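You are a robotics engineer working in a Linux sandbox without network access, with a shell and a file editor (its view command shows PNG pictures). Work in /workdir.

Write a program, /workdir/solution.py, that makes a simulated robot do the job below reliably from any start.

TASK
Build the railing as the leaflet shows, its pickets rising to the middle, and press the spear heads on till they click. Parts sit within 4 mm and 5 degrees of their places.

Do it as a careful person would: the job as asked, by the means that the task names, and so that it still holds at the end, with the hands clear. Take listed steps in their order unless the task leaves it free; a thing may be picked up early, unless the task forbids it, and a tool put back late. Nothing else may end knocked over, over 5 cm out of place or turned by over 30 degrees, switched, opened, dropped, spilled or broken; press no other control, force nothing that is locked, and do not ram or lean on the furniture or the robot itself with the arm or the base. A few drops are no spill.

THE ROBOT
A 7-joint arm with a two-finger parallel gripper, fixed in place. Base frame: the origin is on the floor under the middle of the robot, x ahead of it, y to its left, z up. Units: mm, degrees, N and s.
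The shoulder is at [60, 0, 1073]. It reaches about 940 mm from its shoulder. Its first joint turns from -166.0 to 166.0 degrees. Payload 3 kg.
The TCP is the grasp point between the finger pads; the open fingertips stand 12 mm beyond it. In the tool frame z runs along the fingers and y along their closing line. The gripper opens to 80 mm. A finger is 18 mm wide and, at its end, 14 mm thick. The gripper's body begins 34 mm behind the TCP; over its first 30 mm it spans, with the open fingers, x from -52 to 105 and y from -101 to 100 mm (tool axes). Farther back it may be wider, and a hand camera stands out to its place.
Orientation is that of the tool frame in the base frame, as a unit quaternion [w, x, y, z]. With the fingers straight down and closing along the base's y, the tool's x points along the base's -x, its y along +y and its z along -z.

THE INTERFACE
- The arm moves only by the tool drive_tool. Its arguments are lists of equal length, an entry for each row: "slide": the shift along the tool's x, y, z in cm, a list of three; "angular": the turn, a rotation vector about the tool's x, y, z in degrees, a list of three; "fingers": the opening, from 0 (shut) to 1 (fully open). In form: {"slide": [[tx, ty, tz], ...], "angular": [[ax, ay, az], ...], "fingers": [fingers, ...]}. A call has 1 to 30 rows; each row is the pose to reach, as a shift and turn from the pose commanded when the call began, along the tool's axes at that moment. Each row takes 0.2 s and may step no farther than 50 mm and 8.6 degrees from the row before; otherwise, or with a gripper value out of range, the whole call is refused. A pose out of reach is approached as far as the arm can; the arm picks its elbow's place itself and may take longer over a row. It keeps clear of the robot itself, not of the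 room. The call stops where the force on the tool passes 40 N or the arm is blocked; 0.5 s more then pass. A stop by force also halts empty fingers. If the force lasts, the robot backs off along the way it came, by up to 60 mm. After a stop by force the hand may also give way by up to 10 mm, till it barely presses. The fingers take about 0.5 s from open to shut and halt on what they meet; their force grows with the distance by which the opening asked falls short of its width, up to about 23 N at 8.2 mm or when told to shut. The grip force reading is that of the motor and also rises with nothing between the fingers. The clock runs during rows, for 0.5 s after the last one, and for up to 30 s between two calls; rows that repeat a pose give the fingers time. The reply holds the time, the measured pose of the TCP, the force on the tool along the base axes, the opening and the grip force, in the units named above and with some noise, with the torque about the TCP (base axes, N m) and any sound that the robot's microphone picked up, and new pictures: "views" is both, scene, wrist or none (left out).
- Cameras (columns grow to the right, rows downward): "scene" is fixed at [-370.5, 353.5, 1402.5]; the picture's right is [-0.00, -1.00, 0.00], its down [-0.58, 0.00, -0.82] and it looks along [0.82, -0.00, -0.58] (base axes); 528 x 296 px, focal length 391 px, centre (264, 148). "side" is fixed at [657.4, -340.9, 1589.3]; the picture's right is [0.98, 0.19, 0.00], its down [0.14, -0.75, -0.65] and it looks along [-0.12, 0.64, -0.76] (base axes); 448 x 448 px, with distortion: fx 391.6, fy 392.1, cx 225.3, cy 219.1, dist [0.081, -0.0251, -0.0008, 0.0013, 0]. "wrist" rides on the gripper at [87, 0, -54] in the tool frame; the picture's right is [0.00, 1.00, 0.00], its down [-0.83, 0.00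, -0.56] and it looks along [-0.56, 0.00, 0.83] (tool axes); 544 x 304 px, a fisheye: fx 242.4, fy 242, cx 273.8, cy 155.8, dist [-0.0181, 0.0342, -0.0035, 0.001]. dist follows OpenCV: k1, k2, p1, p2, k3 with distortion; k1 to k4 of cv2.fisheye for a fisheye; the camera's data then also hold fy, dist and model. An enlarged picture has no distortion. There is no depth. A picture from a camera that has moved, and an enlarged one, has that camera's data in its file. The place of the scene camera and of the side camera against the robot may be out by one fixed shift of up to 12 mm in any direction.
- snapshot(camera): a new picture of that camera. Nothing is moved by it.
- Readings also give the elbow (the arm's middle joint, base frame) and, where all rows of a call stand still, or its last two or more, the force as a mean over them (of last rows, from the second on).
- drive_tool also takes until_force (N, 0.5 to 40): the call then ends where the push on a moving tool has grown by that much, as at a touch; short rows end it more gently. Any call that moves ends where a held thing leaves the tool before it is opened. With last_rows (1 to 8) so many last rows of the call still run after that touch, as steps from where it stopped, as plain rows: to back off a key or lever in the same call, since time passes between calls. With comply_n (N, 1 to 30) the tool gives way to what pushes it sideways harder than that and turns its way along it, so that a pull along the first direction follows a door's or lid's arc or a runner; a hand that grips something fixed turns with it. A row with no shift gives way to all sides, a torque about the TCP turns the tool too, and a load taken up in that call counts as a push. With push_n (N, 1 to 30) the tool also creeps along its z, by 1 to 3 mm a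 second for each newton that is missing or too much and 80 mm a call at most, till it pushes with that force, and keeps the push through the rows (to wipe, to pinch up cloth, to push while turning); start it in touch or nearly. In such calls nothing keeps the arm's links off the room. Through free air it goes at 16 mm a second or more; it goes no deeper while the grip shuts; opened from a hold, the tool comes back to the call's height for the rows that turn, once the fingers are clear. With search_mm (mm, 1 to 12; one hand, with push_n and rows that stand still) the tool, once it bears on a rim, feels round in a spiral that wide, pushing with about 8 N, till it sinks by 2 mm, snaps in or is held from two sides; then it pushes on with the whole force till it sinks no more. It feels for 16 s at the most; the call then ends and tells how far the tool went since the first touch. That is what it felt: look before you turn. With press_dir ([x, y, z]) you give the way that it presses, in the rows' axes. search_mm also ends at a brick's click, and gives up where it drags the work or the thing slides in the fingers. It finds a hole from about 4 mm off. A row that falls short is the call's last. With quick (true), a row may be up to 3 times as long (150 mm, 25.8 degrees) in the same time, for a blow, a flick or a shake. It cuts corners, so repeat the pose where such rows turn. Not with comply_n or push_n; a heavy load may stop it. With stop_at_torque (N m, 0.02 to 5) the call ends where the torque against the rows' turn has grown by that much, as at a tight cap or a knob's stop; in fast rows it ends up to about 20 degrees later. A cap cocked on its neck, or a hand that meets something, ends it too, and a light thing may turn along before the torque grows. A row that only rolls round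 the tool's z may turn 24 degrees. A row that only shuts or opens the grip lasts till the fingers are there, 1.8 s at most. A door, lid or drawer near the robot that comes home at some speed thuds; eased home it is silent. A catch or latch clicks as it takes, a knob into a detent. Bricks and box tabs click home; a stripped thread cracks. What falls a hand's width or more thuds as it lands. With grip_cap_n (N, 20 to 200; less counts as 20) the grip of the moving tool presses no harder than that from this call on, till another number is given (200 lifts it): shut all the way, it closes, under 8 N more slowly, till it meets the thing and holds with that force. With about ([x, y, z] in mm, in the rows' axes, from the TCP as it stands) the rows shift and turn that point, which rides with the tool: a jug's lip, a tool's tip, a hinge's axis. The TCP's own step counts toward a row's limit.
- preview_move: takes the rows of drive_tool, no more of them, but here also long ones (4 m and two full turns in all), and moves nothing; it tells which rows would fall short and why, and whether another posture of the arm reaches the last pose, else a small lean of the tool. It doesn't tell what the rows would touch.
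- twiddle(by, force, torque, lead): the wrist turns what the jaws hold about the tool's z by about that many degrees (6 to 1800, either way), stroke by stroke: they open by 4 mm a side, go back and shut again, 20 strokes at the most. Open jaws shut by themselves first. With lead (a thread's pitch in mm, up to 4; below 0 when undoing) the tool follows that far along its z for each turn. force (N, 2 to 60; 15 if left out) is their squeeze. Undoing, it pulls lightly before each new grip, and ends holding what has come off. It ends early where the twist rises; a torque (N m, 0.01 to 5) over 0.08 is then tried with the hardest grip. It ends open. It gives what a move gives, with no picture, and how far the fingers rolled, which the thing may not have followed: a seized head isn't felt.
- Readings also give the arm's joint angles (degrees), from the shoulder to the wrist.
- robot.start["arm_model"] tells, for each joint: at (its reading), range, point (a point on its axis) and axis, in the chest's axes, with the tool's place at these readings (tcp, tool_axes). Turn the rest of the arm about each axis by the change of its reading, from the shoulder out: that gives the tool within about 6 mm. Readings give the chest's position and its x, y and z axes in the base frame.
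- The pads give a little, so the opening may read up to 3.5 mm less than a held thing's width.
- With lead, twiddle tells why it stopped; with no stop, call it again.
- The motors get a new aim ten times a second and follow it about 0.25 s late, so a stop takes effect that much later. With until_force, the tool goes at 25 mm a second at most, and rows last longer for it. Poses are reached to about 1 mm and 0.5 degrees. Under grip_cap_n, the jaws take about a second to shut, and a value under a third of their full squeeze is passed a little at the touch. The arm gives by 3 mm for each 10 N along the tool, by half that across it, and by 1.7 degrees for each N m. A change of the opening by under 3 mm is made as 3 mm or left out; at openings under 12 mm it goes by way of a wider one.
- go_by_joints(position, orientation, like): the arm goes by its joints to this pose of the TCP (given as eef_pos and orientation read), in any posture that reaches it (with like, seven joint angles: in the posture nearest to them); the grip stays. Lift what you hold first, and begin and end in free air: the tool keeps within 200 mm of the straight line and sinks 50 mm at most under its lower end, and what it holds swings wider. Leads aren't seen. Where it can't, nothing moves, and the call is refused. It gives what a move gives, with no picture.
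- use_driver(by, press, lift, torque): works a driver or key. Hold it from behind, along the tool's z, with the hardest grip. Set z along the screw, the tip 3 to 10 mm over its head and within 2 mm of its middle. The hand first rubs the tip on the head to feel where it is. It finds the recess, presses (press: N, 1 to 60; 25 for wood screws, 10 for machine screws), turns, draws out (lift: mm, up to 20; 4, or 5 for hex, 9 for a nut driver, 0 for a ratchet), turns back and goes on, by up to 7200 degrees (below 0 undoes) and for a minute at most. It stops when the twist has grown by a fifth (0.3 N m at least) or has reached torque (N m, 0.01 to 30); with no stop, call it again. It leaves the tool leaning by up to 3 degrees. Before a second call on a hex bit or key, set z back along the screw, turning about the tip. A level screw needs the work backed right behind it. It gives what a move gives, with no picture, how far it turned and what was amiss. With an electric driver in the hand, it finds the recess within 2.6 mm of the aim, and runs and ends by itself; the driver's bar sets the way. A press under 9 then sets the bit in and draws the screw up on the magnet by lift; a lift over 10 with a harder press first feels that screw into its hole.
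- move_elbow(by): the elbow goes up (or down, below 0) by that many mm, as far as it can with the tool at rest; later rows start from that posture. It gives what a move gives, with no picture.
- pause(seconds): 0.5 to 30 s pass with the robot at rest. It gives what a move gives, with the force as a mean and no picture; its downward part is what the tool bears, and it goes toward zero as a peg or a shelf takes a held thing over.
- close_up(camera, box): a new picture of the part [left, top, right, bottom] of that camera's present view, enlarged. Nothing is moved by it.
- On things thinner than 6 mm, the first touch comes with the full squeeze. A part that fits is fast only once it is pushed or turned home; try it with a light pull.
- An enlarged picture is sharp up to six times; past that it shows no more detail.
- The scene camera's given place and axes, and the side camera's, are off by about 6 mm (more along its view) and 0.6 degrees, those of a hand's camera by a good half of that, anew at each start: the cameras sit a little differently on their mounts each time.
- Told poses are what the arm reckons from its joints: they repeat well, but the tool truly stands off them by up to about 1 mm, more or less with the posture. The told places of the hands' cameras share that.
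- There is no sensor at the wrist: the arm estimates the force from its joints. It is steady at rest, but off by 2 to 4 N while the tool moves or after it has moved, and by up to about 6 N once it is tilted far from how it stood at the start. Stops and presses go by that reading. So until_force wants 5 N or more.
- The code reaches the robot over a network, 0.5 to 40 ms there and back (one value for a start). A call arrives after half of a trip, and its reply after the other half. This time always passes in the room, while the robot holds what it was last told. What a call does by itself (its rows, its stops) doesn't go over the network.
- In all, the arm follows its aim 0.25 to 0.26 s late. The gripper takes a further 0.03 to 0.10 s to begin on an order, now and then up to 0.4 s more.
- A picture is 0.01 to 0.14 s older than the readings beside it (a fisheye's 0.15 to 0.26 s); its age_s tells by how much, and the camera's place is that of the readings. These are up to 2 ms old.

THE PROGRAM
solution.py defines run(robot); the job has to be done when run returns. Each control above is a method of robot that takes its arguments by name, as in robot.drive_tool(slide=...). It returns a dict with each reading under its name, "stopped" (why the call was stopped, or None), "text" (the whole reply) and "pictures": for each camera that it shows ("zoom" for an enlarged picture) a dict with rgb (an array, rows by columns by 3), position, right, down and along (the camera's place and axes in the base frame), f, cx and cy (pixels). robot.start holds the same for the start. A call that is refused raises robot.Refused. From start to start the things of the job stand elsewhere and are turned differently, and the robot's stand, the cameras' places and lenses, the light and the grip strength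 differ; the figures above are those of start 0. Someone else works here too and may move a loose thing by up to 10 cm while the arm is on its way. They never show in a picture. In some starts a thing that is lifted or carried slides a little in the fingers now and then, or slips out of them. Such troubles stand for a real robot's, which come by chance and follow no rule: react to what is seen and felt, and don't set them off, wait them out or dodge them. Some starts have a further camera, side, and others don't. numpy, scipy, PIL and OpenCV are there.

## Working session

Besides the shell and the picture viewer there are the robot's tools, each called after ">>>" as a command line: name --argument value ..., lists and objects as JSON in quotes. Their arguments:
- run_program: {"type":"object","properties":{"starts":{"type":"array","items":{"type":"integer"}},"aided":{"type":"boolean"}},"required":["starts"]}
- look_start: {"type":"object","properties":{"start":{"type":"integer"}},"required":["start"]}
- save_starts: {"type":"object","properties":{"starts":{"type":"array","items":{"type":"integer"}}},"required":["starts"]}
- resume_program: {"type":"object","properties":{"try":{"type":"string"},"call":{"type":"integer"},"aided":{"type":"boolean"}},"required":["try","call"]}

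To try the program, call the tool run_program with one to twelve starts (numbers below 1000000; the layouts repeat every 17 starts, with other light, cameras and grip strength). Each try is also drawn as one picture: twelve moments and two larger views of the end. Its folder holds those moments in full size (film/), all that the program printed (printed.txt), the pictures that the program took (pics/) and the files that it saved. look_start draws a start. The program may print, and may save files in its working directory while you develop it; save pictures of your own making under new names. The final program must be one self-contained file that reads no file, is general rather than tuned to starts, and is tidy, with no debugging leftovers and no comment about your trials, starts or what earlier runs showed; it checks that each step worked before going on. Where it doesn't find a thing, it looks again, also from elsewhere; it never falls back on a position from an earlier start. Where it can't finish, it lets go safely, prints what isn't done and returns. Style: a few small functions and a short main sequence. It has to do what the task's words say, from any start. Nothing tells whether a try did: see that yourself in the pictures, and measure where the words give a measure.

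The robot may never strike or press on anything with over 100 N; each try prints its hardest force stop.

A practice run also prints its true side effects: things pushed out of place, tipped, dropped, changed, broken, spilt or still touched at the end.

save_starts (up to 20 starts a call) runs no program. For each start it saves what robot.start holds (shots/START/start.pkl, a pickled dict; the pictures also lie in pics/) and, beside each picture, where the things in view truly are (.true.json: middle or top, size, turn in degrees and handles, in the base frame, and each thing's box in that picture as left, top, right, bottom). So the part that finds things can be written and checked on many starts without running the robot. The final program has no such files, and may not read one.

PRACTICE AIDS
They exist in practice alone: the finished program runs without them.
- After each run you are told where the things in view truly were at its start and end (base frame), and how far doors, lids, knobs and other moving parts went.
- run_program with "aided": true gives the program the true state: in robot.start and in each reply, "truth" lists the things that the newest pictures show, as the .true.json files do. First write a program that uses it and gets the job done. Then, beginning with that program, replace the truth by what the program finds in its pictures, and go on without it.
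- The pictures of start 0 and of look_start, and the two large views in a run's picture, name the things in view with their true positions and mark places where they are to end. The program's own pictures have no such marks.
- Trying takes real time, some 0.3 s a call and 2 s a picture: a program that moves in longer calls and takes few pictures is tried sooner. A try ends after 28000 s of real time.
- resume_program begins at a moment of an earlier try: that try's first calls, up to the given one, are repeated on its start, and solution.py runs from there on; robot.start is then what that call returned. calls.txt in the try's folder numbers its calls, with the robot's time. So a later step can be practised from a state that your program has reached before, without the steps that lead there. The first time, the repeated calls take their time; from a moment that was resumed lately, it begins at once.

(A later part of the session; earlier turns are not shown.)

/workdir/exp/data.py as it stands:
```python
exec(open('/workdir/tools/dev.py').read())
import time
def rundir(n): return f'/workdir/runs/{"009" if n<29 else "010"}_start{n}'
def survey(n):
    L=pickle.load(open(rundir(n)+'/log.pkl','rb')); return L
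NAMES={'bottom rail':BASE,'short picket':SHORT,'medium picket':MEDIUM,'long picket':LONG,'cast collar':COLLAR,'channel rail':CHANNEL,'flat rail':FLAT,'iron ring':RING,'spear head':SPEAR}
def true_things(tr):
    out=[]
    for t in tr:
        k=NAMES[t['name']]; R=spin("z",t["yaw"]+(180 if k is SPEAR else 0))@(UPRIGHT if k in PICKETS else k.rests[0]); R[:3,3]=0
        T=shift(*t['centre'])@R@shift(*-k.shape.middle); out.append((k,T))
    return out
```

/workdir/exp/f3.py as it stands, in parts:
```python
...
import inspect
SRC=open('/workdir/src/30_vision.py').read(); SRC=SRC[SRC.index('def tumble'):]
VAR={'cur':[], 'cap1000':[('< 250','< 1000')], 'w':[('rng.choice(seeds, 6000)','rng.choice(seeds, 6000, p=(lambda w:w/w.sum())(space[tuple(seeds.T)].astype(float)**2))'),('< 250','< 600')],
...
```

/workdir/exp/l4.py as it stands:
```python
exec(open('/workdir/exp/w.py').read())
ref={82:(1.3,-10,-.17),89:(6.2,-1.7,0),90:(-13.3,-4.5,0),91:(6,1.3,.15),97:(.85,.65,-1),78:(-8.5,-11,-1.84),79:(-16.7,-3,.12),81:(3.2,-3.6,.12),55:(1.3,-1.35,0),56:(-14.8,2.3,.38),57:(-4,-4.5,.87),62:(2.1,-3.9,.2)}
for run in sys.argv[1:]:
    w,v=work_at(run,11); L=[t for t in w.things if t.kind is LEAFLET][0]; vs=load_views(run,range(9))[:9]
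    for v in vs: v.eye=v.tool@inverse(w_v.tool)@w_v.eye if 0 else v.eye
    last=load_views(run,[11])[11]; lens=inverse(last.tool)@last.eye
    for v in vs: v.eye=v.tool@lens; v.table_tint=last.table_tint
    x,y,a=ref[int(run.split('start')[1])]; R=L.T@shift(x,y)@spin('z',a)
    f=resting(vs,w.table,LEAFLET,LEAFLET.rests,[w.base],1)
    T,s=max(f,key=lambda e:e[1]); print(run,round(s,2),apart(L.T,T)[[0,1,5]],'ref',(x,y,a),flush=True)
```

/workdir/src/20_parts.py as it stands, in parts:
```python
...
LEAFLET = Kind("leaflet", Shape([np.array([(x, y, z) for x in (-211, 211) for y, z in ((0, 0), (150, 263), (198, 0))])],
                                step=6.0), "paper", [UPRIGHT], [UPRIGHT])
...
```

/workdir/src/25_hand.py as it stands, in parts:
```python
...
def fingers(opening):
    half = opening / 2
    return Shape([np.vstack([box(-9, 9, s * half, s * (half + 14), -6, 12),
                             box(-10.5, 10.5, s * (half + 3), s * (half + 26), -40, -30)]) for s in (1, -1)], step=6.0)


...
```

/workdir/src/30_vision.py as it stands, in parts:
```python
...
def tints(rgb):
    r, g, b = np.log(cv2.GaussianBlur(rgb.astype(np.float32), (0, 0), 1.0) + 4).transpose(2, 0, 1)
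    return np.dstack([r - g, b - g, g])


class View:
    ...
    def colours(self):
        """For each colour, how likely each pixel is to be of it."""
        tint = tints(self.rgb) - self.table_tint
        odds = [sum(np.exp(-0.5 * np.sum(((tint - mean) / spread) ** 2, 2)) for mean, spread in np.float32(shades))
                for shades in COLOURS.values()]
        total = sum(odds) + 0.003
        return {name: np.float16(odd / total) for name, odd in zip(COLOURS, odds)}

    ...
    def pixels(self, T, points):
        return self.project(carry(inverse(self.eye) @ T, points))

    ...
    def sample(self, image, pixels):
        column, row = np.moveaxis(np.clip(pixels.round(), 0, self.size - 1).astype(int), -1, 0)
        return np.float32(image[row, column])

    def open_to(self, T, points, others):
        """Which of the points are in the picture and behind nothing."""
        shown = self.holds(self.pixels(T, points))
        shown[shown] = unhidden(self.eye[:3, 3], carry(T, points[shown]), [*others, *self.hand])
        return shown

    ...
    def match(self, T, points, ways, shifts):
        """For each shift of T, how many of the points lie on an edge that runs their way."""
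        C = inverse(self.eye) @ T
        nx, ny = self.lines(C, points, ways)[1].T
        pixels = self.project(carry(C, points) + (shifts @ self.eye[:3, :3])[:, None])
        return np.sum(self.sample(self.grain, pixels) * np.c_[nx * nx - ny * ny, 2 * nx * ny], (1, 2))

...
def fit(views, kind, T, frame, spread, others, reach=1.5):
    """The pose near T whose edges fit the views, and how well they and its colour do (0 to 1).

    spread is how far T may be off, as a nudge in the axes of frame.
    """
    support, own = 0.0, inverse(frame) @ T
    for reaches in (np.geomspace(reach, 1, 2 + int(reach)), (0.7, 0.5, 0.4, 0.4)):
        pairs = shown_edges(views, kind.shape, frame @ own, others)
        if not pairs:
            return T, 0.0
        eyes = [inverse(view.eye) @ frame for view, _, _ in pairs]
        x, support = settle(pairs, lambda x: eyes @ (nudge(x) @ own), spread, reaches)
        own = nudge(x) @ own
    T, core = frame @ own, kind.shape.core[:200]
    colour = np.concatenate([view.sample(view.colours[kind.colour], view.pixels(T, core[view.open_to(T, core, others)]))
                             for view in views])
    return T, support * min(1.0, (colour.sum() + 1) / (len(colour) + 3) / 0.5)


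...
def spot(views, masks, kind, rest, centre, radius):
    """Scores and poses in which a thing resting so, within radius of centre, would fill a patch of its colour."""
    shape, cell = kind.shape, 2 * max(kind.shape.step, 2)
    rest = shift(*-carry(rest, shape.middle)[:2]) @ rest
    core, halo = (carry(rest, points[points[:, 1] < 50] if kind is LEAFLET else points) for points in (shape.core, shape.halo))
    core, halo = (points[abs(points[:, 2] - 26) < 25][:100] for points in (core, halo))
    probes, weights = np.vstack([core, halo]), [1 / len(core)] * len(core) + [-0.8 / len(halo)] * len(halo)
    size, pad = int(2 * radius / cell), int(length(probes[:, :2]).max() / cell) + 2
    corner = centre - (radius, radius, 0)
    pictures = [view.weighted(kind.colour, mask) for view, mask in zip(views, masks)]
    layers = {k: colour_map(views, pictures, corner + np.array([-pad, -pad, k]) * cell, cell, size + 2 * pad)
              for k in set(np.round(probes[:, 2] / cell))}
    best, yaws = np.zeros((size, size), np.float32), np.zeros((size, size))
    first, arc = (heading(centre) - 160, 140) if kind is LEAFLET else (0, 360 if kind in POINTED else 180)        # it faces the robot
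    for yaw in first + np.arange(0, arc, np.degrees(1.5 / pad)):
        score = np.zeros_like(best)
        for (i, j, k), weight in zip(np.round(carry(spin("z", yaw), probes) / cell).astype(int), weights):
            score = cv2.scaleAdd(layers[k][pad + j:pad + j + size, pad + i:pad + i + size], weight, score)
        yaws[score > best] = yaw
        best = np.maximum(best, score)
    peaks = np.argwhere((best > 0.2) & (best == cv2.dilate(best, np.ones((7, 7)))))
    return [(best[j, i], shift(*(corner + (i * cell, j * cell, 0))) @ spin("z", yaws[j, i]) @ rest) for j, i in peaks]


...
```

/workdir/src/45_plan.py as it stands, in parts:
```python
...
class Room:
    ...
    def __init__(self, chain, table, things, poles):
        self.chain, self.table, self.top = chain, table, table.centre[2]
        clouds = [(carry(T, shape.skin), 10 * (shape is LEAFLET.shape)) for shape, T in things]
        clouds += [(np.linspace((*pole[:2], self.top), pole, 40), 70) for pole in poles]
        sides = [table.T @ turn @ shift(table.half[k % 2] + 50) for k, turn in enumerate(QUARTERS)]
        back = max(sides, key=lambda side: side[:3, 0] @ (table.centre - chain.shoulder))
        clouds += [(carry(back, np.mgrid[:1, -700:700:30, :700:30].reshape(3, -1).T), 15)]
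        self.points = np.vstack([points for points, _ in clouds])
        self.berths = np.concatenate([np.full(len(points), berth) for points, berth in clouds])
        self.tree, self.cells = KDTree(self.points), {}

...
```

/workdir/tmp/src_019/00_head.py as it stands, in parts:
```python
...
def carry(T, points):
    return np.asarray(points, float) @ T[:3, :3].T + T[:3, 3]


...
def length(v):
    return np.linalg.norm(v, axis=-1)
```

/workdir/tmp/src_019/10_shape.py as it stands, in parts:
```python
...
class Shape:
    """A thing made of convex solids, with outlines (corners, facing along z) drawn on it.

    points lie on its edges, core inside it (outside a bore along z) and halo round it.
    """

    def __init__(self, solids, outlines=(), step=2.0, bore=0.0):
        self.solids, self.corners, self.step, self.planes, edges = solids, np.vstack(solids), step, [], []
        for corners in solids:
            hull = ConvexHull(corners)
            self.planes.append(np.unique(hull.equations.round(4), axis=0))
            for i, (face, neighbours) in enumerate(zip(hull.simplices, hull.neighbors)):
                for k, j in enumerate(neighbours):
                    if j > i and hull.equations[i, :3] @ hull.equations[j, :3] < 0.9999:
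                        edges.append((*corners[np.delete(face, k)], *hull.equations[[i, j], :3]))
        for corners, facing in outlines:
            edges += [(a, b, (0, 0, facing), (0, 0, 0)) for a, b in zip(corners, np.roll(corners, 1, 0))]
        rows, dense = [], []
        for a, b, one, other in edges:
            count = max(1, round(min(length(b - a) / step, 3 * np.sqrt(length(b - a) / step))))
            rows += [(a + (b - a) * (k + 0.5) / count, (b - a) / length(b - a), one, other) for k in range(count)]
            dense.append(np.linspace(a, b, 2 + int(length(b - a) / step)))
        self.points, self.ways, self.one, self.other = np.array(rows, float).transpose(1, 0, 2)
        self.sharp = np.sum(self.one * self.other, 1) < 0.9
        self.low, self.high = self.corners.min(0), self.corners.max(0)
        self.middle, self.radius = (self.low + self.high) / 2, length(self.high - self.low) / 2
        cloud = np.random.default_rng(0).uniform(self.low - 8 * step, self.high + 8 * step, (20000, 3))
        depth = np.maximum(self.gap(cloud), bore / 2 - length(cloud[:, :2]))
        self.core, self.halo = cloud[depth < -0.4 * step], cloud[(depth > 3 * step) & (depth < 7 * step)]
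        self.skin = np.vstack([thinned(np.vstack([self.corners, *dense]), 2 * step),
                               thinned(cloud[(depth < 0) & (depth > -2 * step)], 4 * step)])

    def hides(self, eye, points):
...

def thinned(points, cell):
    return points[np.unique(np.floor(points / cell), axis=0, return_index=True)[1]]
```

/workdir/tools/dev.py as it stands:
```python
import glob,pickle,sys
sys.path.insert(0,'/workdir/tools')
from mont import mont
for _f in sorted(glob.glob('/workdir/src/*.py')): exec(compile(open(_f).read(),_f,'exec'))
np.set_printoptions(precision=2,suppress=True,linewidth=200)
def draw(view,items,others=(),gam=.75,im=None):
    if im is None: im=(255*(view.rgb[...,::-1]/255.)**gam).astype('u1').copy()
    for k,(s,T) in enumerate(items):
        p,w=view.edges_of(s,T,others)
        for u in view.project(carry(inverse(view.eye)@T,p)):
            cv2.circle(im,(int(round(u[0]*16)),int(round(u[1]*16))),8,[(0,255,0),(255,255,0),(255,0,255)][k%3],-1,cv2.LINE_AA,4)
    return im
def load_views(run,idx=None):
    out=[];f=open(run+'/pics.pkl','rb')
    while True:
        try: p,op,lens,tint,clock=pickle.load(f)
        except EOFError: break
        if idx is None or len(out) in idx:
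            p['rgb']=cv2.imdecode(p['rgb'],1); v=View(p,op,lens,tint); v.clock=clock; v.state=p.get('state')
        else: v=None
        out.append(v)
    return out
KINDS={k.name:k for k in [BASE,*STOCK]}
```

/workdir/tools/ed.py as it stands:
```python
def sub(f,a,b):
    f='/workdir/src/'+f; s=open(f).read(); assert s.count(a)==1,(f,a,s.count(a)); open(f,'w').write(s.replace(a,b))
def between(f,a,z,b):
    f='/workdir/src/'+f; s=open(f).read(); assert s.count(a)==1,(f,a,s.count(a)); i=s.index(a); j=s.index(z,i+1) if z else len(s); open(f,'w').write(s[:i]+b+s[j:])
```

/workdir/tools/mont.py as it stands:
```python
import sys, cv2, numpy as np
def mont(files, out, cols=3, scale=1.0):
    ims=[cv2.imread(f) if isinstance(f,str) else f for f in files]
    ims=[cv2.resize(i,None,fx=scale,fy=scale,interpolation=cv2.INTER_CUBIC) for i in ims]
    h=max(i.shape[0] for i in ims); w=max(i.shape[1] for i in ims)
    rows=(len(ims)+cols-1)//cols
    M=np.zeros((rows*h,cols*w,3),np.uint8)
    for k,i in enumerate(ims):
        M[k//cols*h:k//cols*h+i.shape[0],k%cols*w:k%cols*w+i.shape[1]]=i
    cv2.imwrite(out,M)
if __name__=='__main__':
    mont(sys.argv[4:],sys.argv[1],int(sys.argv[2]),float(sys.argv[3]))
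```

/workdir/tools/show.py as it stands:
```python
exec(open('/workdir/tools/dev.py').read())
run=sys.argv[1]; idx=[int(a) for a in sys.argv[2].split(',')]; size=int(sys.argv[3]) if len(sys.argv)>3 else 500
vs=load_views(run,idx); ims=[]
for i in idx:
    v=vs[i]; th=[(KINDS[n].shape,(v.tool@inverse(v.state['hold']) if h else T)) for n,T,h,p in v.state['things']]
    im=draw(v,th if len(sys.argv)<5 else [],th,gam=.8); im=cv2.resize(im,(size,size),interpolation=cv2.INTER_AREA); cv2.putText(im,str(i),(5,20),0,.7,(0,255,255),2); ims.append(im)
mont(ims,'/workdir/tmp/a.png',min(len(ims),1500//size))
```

```bash
cd /workdir; export OMP_NUM_THREADS=1; python - <<'EOF'
exec(open('/workdir/tools/ed.py').read())
sub('30_vision.py',"""    core, halo = (carry(rest, points[points[:, 1] < 50] if kind is LEAFLET else points) for points in (shape.core, shape.halo))
    core, halo = (points[abs(points[:, 2] - 26) < 25][:100] for points in (core, halo))
""","""    low, high = (-np.inf, -np.inf, 1), (np.inf, -50, 15) if kind is LEAFLET else (np.inf, np.inf, 51)        # the leaflet by its front edge
    core, halo = (carry(rest, points) for points in (shape.core, shape.halo))
    core, halo = (points[np.all((points > low) & (points < high), 1)][:100] for points in (core, halo))
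""")
sub('10_shape.py',"""    points lie on its edges, core inside it (outside a bore along z) and halo round it.
""","""    points lie on its edges, skin all over it, core inside it (outside a bore along z) and halo round it.
""")
sub('10_shape.py',"""        self.solids, self.corners, self.step, self.planes, edges = solids, np.vstack(solids), step, [], []
        for corners in solids:
            hull = ConvexHull(corners)
""","""        self.solids, self.corners, self.step, self.planes, edges, faces = solids, np.vstack(solids), step, [], [], []
        for corners in solids:
            hull = ConvexHull(corners)
            faces += [strewn(triangle, 2 * step) for triangle in corners[hull.simplices]]
""")
sub('10_shape.py',"""        self.skin = np.vstack([thinned(np.vstack([self.corners, *dense]), 2 * step),
                               thinned(cloud[(depth < 0) & (depth > -2 * step)], 4 * step)])
""","""        self.skin = np.vstack([thinned(np.vstack([self.corners, *dense]), 2 * step), thinned(np.vstack(faces), min(4 * step, 12))])
""")
sub('10_shape.py',"""def thinned(points, cell):""","""def strewn(triangle, spacing):
    \"\"\"Points all over a triangle, no further apart than spacing.\"\"\"
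    n = 1 + int(length(triangle - np.roll(triangle, 1, 0)).max() / spacing)
    i, j = np.triu_indices(n + 1)
    return np.c_[i, j - i, n - j] @ triangle / n


def thinned(points, cell):""")
sub('45_plan.py',"10 * (shape is LEAFLET.shape)","13 * (shape is LEAFLET.shape)")
EOF
python - <<'EOF'
import time; t=time.time()
exec(open('/workdir/tools/dev.py').read())
print(time.time()-t,{k:len(v.shape.skin) for k,v in KINDS.items()})
t=time.time(); fingers(31); print(time.time()-t)
EOF
python exp/l5.py runs/020_start{82,78,79,90};  time python exp/l4.py runs/020_start{82,89,90,91,97,78,79,81} runs/019_start{55,56,57,62}; cat exp/s5.py
```

```text
2.5372109413146973 {'bottom rail': 1578, 'leaflet': 2818, 'picket stand': 544, 'short picket': 280, 'medium picket': 308, 'long picket': 340, 'channel rail': 1236, 'flat rail': 748, 'ring': 448, 'ring stand': 1112, 'trestle': 692, 'collar': 856, 'spear head': 567}
0.03512167930603027
runs/020_start82 [(0.61, array([  6., -13.,  -0.])), (0.5, array([-116.,   -1.,   -7.])), (0.4, array([232.,  24.,  65.])), (0.4, array([254.,  85.,  72.]))] at ref 0.7009744
runs/020_start78 [(0.57, array([-7., -3., -5.])), (0.46, array([-102.,  -10.,    2.])), (0.44, array([244.,  60.,  78.])), (0.43, array([165.,  83.,  37.])), (0.41, array([-110.,   77.,  -29.]))] at ref 0.6878741
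runs/020_start79 [(0.72, array([13., -6.,  4.])), (0.59, array([-109.,   -4.,   -3.])), (0.52, array([236.,  47.,  69.])), (0.49, array([137.,  84.,  24.])), (0.48, array([-107.,   80.,  -31.]))] at ref 0.83901286
runs/020_start90 [(0.66, array([ 6., -4.,  2.])), (0.55, array([-110.,    0.,   -2.]))] at ref 0.8571638
runs/020_start82 0.7 [  0.79 -12.82  -0.22] ref (1.3, -10, -0.17)
runs/020_start89 0.67 [ 1.18 -0.78  0.15] ref (6.2, -1.7, 0)
runs/020_start90 0.87 [-16.67  -2.82   0.26] ref (-13.3, -4.5, 0)
runs/020_start91 0.73 [ 0.9  -8.76 -0.11] ref (6, 1.3, 0.15)
runs/020_start97 0.8 [-0.1   1.25 -1.22] ref (0.85, 0.65, -1)
runs/020_start78 0.64 [ -8.73 -10.5   -2.94] ref (-8.5, -11, -1.84)
runs/020_start79 0.64 [-16.28  -4.1    0.02] ref (-16.7, -3, 0.12)
runs/020_start81 0.75 [ 1.34 -1.92  0.06] ref (3.2, -3.6, 0.12)
runs/019_start55 0.79 [ 0.17 -0.46  0.19] ref (1.3, -1.35, 0)
runs/019_start56 0.87 [-14.87  -1.46   0.54] ref (-14.8, 2.3, 0.38)
runs/019_start57 0.6 [ 1.59 -5.44  0.77] ref (-4, -4.5, 0.87)
runs/019_start62 0.57 [ 1.35 -4.53  0.06] ref (2.1, -3.9, 0.2)
exec(open('/workdir/exp/data.py').read())
LINES=[]
def log(*a): LINES.append(a)
def err(t,truth):
    c=[u for u in truth if u.kind is t.kind]
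    u=min(c,key=lambda u:length(u.middle-t.middle))
    return length(u.middle-t.middle),min(length(apart(u.T@S,t.T)[3:]) for S in t.kind.turns)
def truth_of(n):
    th={}
    for l in survey(17+n%17):
        for k,U in true_things(l[3]): th[(k.name,tuple(U[:3,3].round()))]=Thing(k,U)
    return list(th.values())
def sight(n):
    V=load_views(glob.glob(f'/workdir/runs/01[23]_start{n}')[0]); views=V[:9]
    az=heading(views[2].tool[:3,3]-[60,0,0]); near=np.array([60+560*np.cos(np.radians(az)),560*np.sin(np.radians(az)),743.])
    return views,*first_sight(views,V[9:11],near)
if __name__=='__main__':
  for n in eval(sys.argv[1]):
    t0=time.time(); LINES.clear(); views,lens,tb,base=sight(n); truth=truth_of(n); things=[base]; t1=time.time()
    take_stock(views,tb,things,False)
    line=f'{n} z{base.T[2,3]:.1f} base {err(base,truth)[0]:.1f} {np.array([l[1][0] for l in LINES if l[0]=="rail"])}'
    for l in [l for l in LINES if l[0] in ("slots","find")]:
        if l[0]=='slots': line+=' '+' '.join(','.join(f'{100*x:.0f}' for x in np.diff(m)) for m in l[2][np.argsort(l[2][:,2])])
        else:
            c=STOCK[KINDS[l[1]]]; s=np.r_[np.sort(l[3])[::-1],np.zeros(6)]; line+=f' |{l[1][:2]}{l[1][-1]}{"" if not missing(KINDS[l[1]],things) else "!!"} {100*s[c-1]:.0f}/{100*s[c]:.0f}'
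    bad=[(t.kind.name,*np.round(err(t,truth)).tolist()) for t in things if t.kind.colour not in('wood','paper') and t.kind is not SPEAR and (err(t,truth)[0]>3 or err(t,truth)[1]>10)]
    print(line,bad,round(t1-t0),round(time.time()-t1),flush=True)
    ims=[draw(v,[tuple(t) for t in things],things) for v in views]; mont(ims,f'/workdir/tmp/inv{n%17}.png',3,.8)
    pickle.dump(([(t.kind.name,t.T) for t in things],tb.T,tb.half,tb.centre),open(f'/workdir/tmp/inv{n%17}.pkl','wb'))
real	1m0.710s
user	0m59.353s
sys	0m0.876s
```

```bash
cd /workdir; export OMP_NUM_THREADS=1 OPENBLAS_NUM_THREADS=1; mkdir -p tmp/inv_old; cp tmp/inv*.pkl tmp/inv_old/; (python exp/s5.py "[34,35,36,37,38,39,40,41,42]" > tmp/s5a.txt 2>&1; python exp/p1.py "[0,1,2,3,4,5,6,7,8]" > tmp/p1a.txt 2>&1) > /dev/null 2>&1 &
(python exp/s5.py "[43,44,45,46,47,48,49,50]" > tmp/s5b.txt 2>&1; python exp/p1.py "[9,10,11,12,13,14,15,16]" > tmp/p1b.txt 2>&1) > /dev/null 2>&1 &
rm -f tmp/a.png; python tools/show.py runs/020_start89 94,95,116,117 600; sed -n '/pic 94 /,/PUT BACK/p' runs/020_start89/log.txt | cut -c1-180
```

```text
   pic 94 f 866.1
  locate spear head 0.89 [-0.    0.11  2.44 -0.63  0.    0.01] TRUE [-1.5 -1.9 -1.5] tilt 89
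   mv 464 759.8 [708.4 111.4 819.9] err [-0.41 -0.44 -0.31  0.34  0.17  0.57] F [0.1, -0.1, -0.7] gap 28.1 0.0 q [ 10  39   0 101  -2  41 -37]  mean force: [0.23, -0.12, -0.39]
   mv 465 763.0 [707.3 111.5 753.6] err [0.24 0.45 0.27 0.34 0.17 0.57] F [1.3, -0.1, 0.0] gap 28.1 0.1 q [ 10  46   0  99  -2  35 -36] 
   mv 466 764.3 [707.3 111.5 753.6] err [0.24 0.45 0.27 0.34 0.17 0.57] F [1.2, -0.8, -0.3] gap 16.4 33.1 q [ 10  46   0  99  -2  35 -36]  mean force: [1.12, -0.82, -0.24]
   mv 467 765.5 [707.4 111.5 773.7] err [0.18 0.37 0.16 0.34 0.17 0.57] F [1.3, 0.0, -1.5] gap 16.4 33.0 q [ 10  44   0 100  -2  37 -36] 
   mv 468 766.8 [707.9 111.7 819.5] err [-0.31  0.13  0.09 -0.01  0.39  0.41] F [0.7, -0.8, -0.3] gap 15.8 33.1 q [  9  39   1 101  -2  41 -36] 
   mv 469 769.5 [569.9 392.9 932.1] err [ 0.2   0.06 -0.49  0.09  0.02 -0.07] F [1.7, 0.1, -0.8] gap 15.8 33.4 q [ 51  39  -4  85 -36  83 -52] 
   mv 470 771.5 [ 286.   577.6 1188.3] err [-0.23 -0.19 -0.24  0.03 -0.08  0.01] F [2.9, -1.2, -2.3] gap 15.8 32.7 q [ 94  39  -9  70 -71 124 -68] 
   mv 471 772.6 [285.7 577.  978.9] err [ 0.37  0.46 -0.07 -0.07  0.06  0.32] F [0.9, -2.0, -0.4] gap 15.8 32.9 q [ 93  54  -8  72 -60 118 -49] 
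   pic 95 f 389.3
  held spear head 0.32 [ 0.17  0.03 -2.07 -0.   -0.85  0.01] TRUE [-20.   16.6   8. ] tilt 43
TROUBLE a spear head has shifted in the fingers
PUT BACK
```

View /workdir/tmp/a.png

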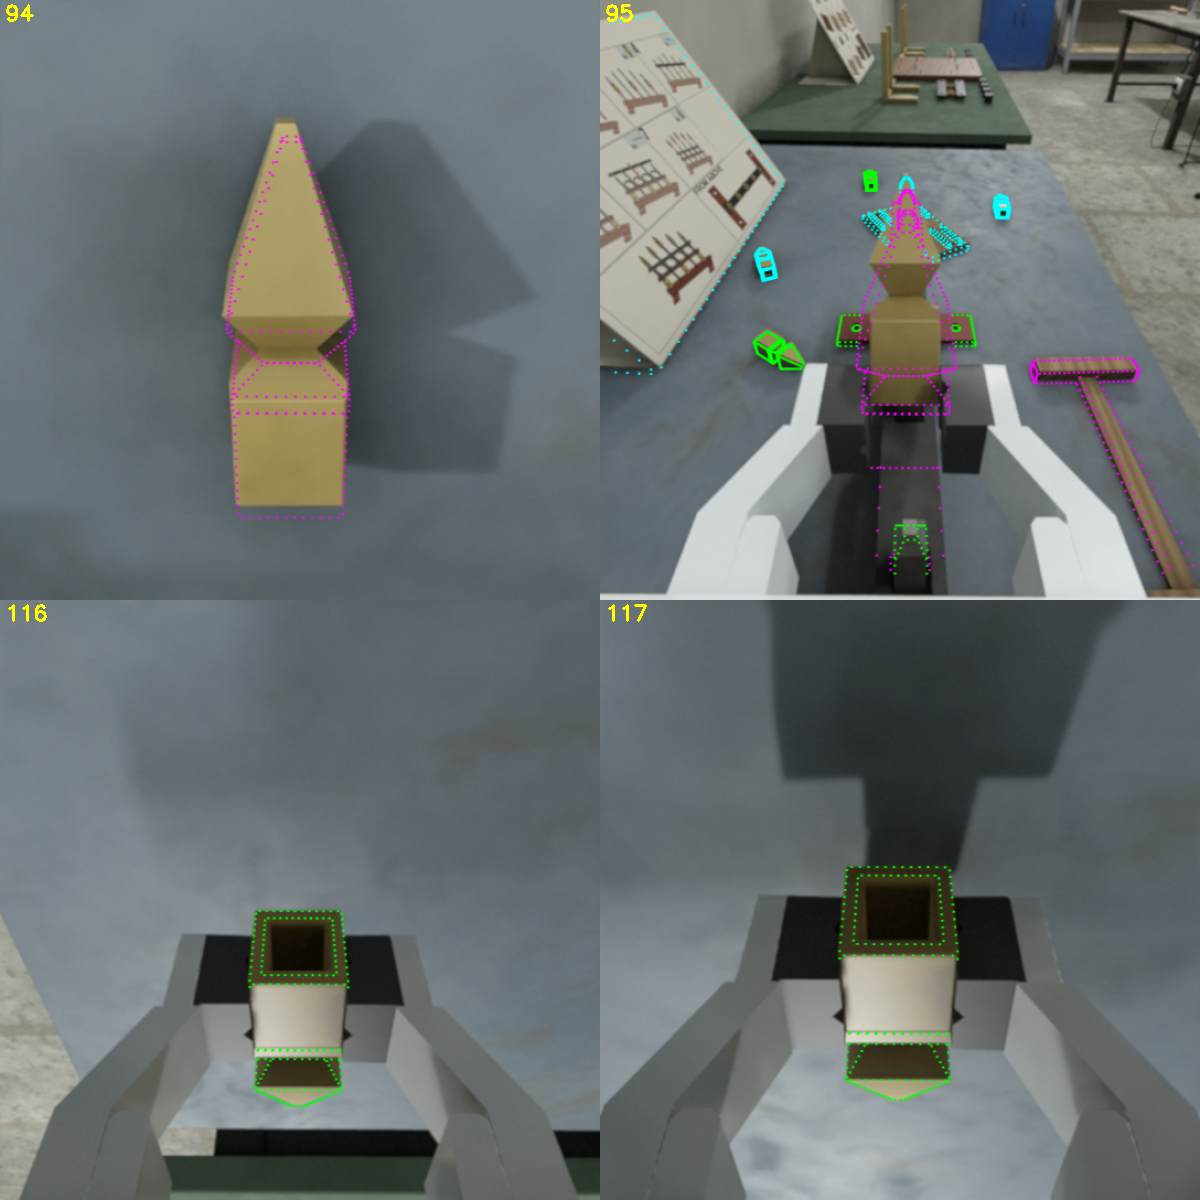

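```bash
cd /workdir; export OMP_NUM_THREADS=1; cat > exp/g1.py <<'EOF'
exec(open('/workdir/exp/w.py').read())
for run,i in (('runs/020_start89',116),('runs/020_start97',95),('runs/020_start89',64),('runs/020_start89',66),('runs/020_start82',52),('runs/020_start91',48)):
    v=load_views(run,[i])[i]
    c=[(KINDS[n],v.tool@inverse(v.state['hold'])) for n,T,h,p in v.state['things'] if h] or [(KINDS[n],T) for n,T,h,p in v.state['things'] if n=='channel rail']
    k,T=c[0]; core=k.shape.core[:200]; px=v.pixels(T,core[v.open_to(T,core,[])])
    print(run,i,k.name,{n:round(float(v.sample(c,px).mean()),2) for n,c in v.colours.items()}, np.median(v.sample(tints(v.rgb)-v.table_tint,px),0))
EOF
python exp/g1.py; grep -h "^  held\|^  locate\|^  sits" runs/020*/log.txt runs/017*/log.txt | python -c "
import sys,re,collections,numpy as np
d=collections.defaultdict(list)
for l in sys.stdin:
    m=re.match(r'\s*(\w+) ([a-z ]+) ([\d.]+)',l); d[m[1],m[2].split()[-1] if 'picket' in m[2] else m[2]].append(float(m[3]))
for k,v in sorted(d.items()): print(k,len(v),np.percentile(v,[0,2,10,50]).round(2))"
```

```text
runs/020_start89 116 spear head {'table': 0.0, 'red': 0.0, 'brass': 0.32, 'wood': 0.01, 'paper': 0.5, 'iron': 0.05} [ 0.16 -0.23  0.32]
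runs/020_start97 95 spear head {'table': 0.0, 'red': 0.0, 'brass': 0.33, 'wood': 0.01, 'paper': 0.51, 'iron': 0.03} [ 0.15 -0.2   0.52]
runs/020_start89 64 channel rail {'table': 0.01, 'red': 0.91, 'brass': 0.0, 'wood': 0.03, 'paper': 0.0, 'iron': 0.0} [ 0.73 -0.31 -1.06]
runs/020_start89 66 channel rail {'table': 0.0, 'red': 0.57, 'brass': 0.0, 'wood': 0.0, 'paper': 0.0, 'iron': 0.41} [ 0.51 -0.21 -0.52]
runs/020_start82 52 channel rail {'table': 0.0, 'red': 0.83, 'brass': 0.02, 'wood': 0.0, 'paper': 0.0, 'iron': 0.06} [ 0.71 -0.3  -1.16]
runs/020_start91 48 channel rail {'table': 0.0, 'red': 0.92, 'brass': 0.0, 'wood': 0.0, 'paper': 0.0, 'iron': 0.03} [ 0.68 -0.29 -0.68]
('held', 'channel rail') 34 [0.5  0.51 0.53 0.64]
('held', 'collar') 260 [0.58 0.59 0.61 0.73]
('held', 'flat rail') 30 [0.62 0.65 0.68 0.72]
('held', 'picket') 205 [0.82 0.84 0.88 0.92]
('held', 'ring') 135 [0.55 0.69 0.85 0.91]
('held', 'spear head') 194 [0.32 0.54 0.79 0.89]
('locate', 'channel rail') 17 [0.49 0.49 0.51 0.6 ]
('locate', 'collar') 124 [0.   0.   0.   0.82]
('locate', 'flat rail') 16 [0.65 0.66 0.68 0.76]
('locate', 'picket') 104 [0.81 0.87 0.9  0.95]
('locate', 'ring') 67 [0.51 0.54 0.81 0.88]
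('locate', 'spear head') 111 [0.44 0.82 0.87 0.93]
('sits', 'channel rail') 47 [0.43 0.48 0.52 0.61]
('sits', 'collar') 147 [0.   0.61 0.71 0.77]
('sits', 'flat rail') 46 [0.35 0.49 0.62 0.72]
('sits', 'picket') 288 [0.   0.   0.68 0.9 ]
('sits', 'ring') 202 [0.   0.   0.43 0.61]
('sits', 'spear head') 233 [0.   0.   0.67 0.79]
```

```bash
cd /workdir; python - <<'EOF'
exec(open('/workdir/tools/ed.py').read())
sub('30_vision.py',"""    colour = np.concatenate([view.sample(view.colours[kind.colour], view.pixels(T, core[view.open_to(T, core, others)]))
                             for view in views])
""","""    shades = [kind.colour] + ["paper"] * (kind.colour == "brass")        # brass may glare
    shown = [(view, view.pixels(T, core[view.open_to(T, core, others)])) for view in views]
    colour = np.concatenate([sum(view.sample(view.colours[shade], pixels) for shade in shades) for view, pixels in shown])
""")
EOF
sleep 420; cat tmp/s5a.txt tmp/s5b.txt | cut -c1-260
```

```text
34 z739.5 base 1.1 [0.32 0.79] |let 73/0 |pid 83/0 -12,-21 -16,-19 -3,22 34,-20 36,-8 |chl 58/50 |fll 81/0 |rig 78/0 |rid 69/35 |tre 62/0 |cor 72/0 |spd 65/46 [] 17 49
35 z739.9 base 1.1 [0.8] |let 72/0 |pid 89/0 -10,-20 -7,-15 25,-8 -3,29 35,-11 |chl 62/0 |fll 85/0 |rig 82/0 |rid 82/0 |tre 55/38 |cor 78/0 |spd 70/52 [] 12 50
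36 z738.4 base 1.7 [0.79] |let 85/0 |pid 89/0 -24,-23 -20,-20 43,-24 41,-6 15,38 |chl 62/0 |fll 82/0 |rig 80/0 |rid 84/0 |tre 65/0 |cor 82/0 |spd 70/56 [] 11 52
37 z739.3 base 1.7 [0.29 0.73] |let 66/0 |pid 84/0 -19,-28 -10,-10 31,-28 32,-10 8,23 |chl 51/42 |fll 71/0 |rig 74/0 |rid 64/39 |tre 56/32 |cor 71/26 |spd 66/55 [] 16 63
38 z739.2 base 1.5 [0.34 0.79] |let 86/0 |pid 87/0 -7,-11 34,-13 -10,-3 35,-13 3,30 |chl 61/0 |fll 89/0 |rig 77/0 |rid 77/42 |tre 59/59 |cor 80/0 |spd 66/56 [] 14 47
39 z739.0 base 1.6 [0.8] |let 73/0 |pid 91/0 -7,-9 -7,-7 30,-11 4,22 26,17 |chl 62/0 |fll 85/0 |rig 79/0 |rid 67/0 |tre 66/0 |cor 80/0 |spd 68/48 [] 12 47
40 z740.3 base 1.2 [0.75] |let 80/0 |pid 92/0 -27,-35 -31,-24 37,-30 38,-22 4,35 |chl 61/0 |fll 84/0 |rig 76/0 |rid 81/28 |tre 63/0 |cor 78/0 |spd 68/50 [] 12 45
41 z739.2 base 1.3 [0.37 0.78] |let 63/0 |pid 87/0 -11,-7 -4,-12 39,-13 37,-6 7,36 |chl 61/0 |fll 85/0 |rig 80/0 |rid 75/0 |tre 64/0 |cor 76/0 |spd 66/49 [] 15 48
42 z739.6 base 1.8 [0.36 0.82] |let 79/0 |pid 91/0 22,-15 -13,-12 29,-4 -2,-8 0,22 |chl 65/0 |fll 90/0 |rig 77/0 |rid 67/51 |tre 61/0 |cor 82/0 |spd 72/50 [] 14 40
43 z739.4 base 1.1 [0.32 0.76] |let 69/0 |pid 90/0 -17,-11 -14,-8 28,-9 35,-4 4,29 |chl 60/0 |fll 85/0 |rig 76/0 |rid 72/35 |tre 61/0 |cor 76/0 |spd 63/45 [] 17 44
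44 z739.5 base 0.7 [0.34 0.82] |let 93/0 |pid 90/0 -21,-37 -5,-21 41,-26 39,-26 -5,37 |chl 67/0 |fll 91/0 |rig 74/0 |rid 81/36 |tre 66/0 |cor 85/0 |spd 57/48 [] 17 51
45 z739.5 base 1.4 [0.81] |let 78/0 |pid 89/0 -20,-18 -5,-13 35,-21 37,-13 9,35 |chl 64/0 |fll 86/0 |rig 76/0 |rid 81/38 |tre 67/0 |cor 81/39 |spd 72/51 [] 12 57
46 z739.0 base 1.0 [0.79] |let 70/0 |pid 90/0 -13,-14 -6,-9 37,-18 37,-3 8,30 |chl 59/59 |fll 88/0 |rig 78/0 |rid 80/43 |tre 56/28 |cor 77/0 |spd 54/47 [] 12 68
47 z739.2 base 2.0 [0.81] |let 76/0 |pid 89/0 -26,-27 -17,-28 39,-9 42,-19 1,34 |chl 68/0 |fll 92/0 |rig 79/0 |rid 68/50 |tre 59/59 |cor 82/0 |spd 74/53 [] 10 44
48 z739.7 base 2.5 [0.73] |let 70/0 |pid 83/0 -27,-31 -17,-25 31,-21 39,-14 -9,36 |chl 56/50 |fll 78/0 |rig 76/0 |rid 73/31 |tre 64/0 |cor 73/27 |spd 69/49 [('collar', 3.0, 4.0), ('collar', 3.0, 0.0)] 14 50
49 z740.7 base 2.2 [0.29 0.8 ] |let 78/0 |pid 84/0 -13,-15 -10,-11 40,-15 4,36 39,-7 |chl 68/0 |fll 89/0 |rig 73/0 |rid 84/36 |tre 61/0 |cor 80/0 |spd 71/48 [] 16 42
50 z738.8 base 2.1 [0.78] |let 70/0 |pid 87/0 2,-30 31,-28 33,-23 3,-24 -3,37 |chl 58/57 |fll 90/0 |rig 77/0 |rid 74/38 |tre 58/41 |cor 78/0 |spd 64/42 [] 12 55
```

```bash
cd /workdir; ls tmp/fail5_*; cat exp/w5.py; cat exp/w4.py; rm -f tmp/a.png; python -c "
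import sys,glob,cv2; sys.path.insert(0,'tools')
from mont import mont
fs=sorted(glob.glob('tmp/fail5_*.png'))[:9]
mont([cv2.resize(cv2.imread(f),(500,500),interpolation=cv2.INTER_AREA) for f in fs],'tmp/a.png',3)"
```

```text
tmp/fail5_0_10.png
tmp/fail5_0_12.png
tmp/fail5_0_14.png
tmp/fail5_0_7.png
tmp/fail5_0_8.png
tmp/fail5_1_11.png
tmp/fail5_1_12.png
tmp/fail5_1_7.png
tmp/fail5_1_8.png
exec(open('/workdir/exp/w4.py').read().split("if __name__")[0])
exec(open('/workdir/exp/p1.py').read().split("def desc")[0].split('\n',1)[1].replace('def log(*a): pass',''))
def staged(n,step,rng):
    """work with the steps before `step` built, and all but one of that step"""
    chain,tb,things,poles=scene(n); w=Work(FakeRobot(n)); w.table,w.things,w.base=tb,things,things[0]; w.steps=design(w.base)
    k=rng.integers(len(w.steps[step]))
    for p in [p for s in w.steps[:step] for p in s]+sorted(w.steps[step],key=lambda p:-length(p.T[:2,3]-chain.shoulder[:2]))[:k]:
        t=w.loose(p.kind)[0]; t.T,t.place=p.T,p
    left=open_places(w,w.steps[step]); kind=left[rng.integers(len(left))].kind
    if step in (3,5):
        for p in left[1:]: t=w.loose(p.kind)[0]; t.T,t.place=p.T,p
    return w,w.loose(kind)[0]
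rng=np.random.default_rng(int(sys.argv[2])); step=int(sys.argv[1]); good=0
for trial in range(int(sys.argv[3])):
    n=rng.integers(17); w,t=staged(n,step,rng); kind=t.kind; rest=kind.rests[-(kind is not SPEAR)]; o=t.middle
    for _ in range(999):
        c=o+(w.base.middle-o)*rng.uniform(0,.6)+rng.normal(size=3)*60; c[2]=w.table.centre[2]
        T=shift(*c)@spin('z',rng.uniform(0,360))@shift(*-carry(rest,kind.shape.middle)[:2])@rest; sk=carry(T,kind.shape.skin)
        if w.table.inset(sk).min()>0 and all(s.gap(carry(inverse(U),sk)).min()>0 for s,U in w.others(t)): break
    t.T=T
    # only this one is to be fetched
    keep=w.loose; w.loose=lambda k:[t] if k is kind else []
    if step in(0,1):
        for u in keep(kind):
            if u is not t: w.things.remove(u)
    print(n,kind.name,c.round()); ok=chain_plan(w,kind); good+=bool(ok)
    if not ok: plan_view(w,[tuple(t)],f"fail{step}_{sys.argv[2]}_{trial}")
print('good',good)
exec(open('/workdir/exp/w.py').read())
def chain_plan(w,kind,n=5):
    places=[p for s in w.steps for p in open_places(w,s) if p.kind is kind]
    for _ in range(n):
        t0=time.time()
        try: t,on=choose(w,places)
        except Trouble as e: print('  ',e,[len(ways_to(w,t,GRIPS[kind])) for t in w.loose(kind)]); return False
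        a=min(ways_to(w,t,on).values(),key=lambda l:l.cost+on[l.grip].cost); b=on[a.grip]
        r=w.room(w.others(t)).route(a.q,b.q,round(a.grip.width),(kind.shape,inverse(a.hold)))
        print('  ',desc(a),'>',desc(b),'goal' if b.place.base else ('halt',b.place.T[:3,3].round(),b.place.T[2,2].round()),'' if r else 'NO ROUTE',round(time.time()-t0),flush=True); t.T=b.place.T
        if b.place.base: return True
if __name__=='__main__':
  for run,pic,kind in (('55',42,MEDIUM),('73',105,RING),('75',123,RING)):
    print(run); chain_plan(work_at('/workdir/runs/019_start'+run,pic)[0],kind)
```

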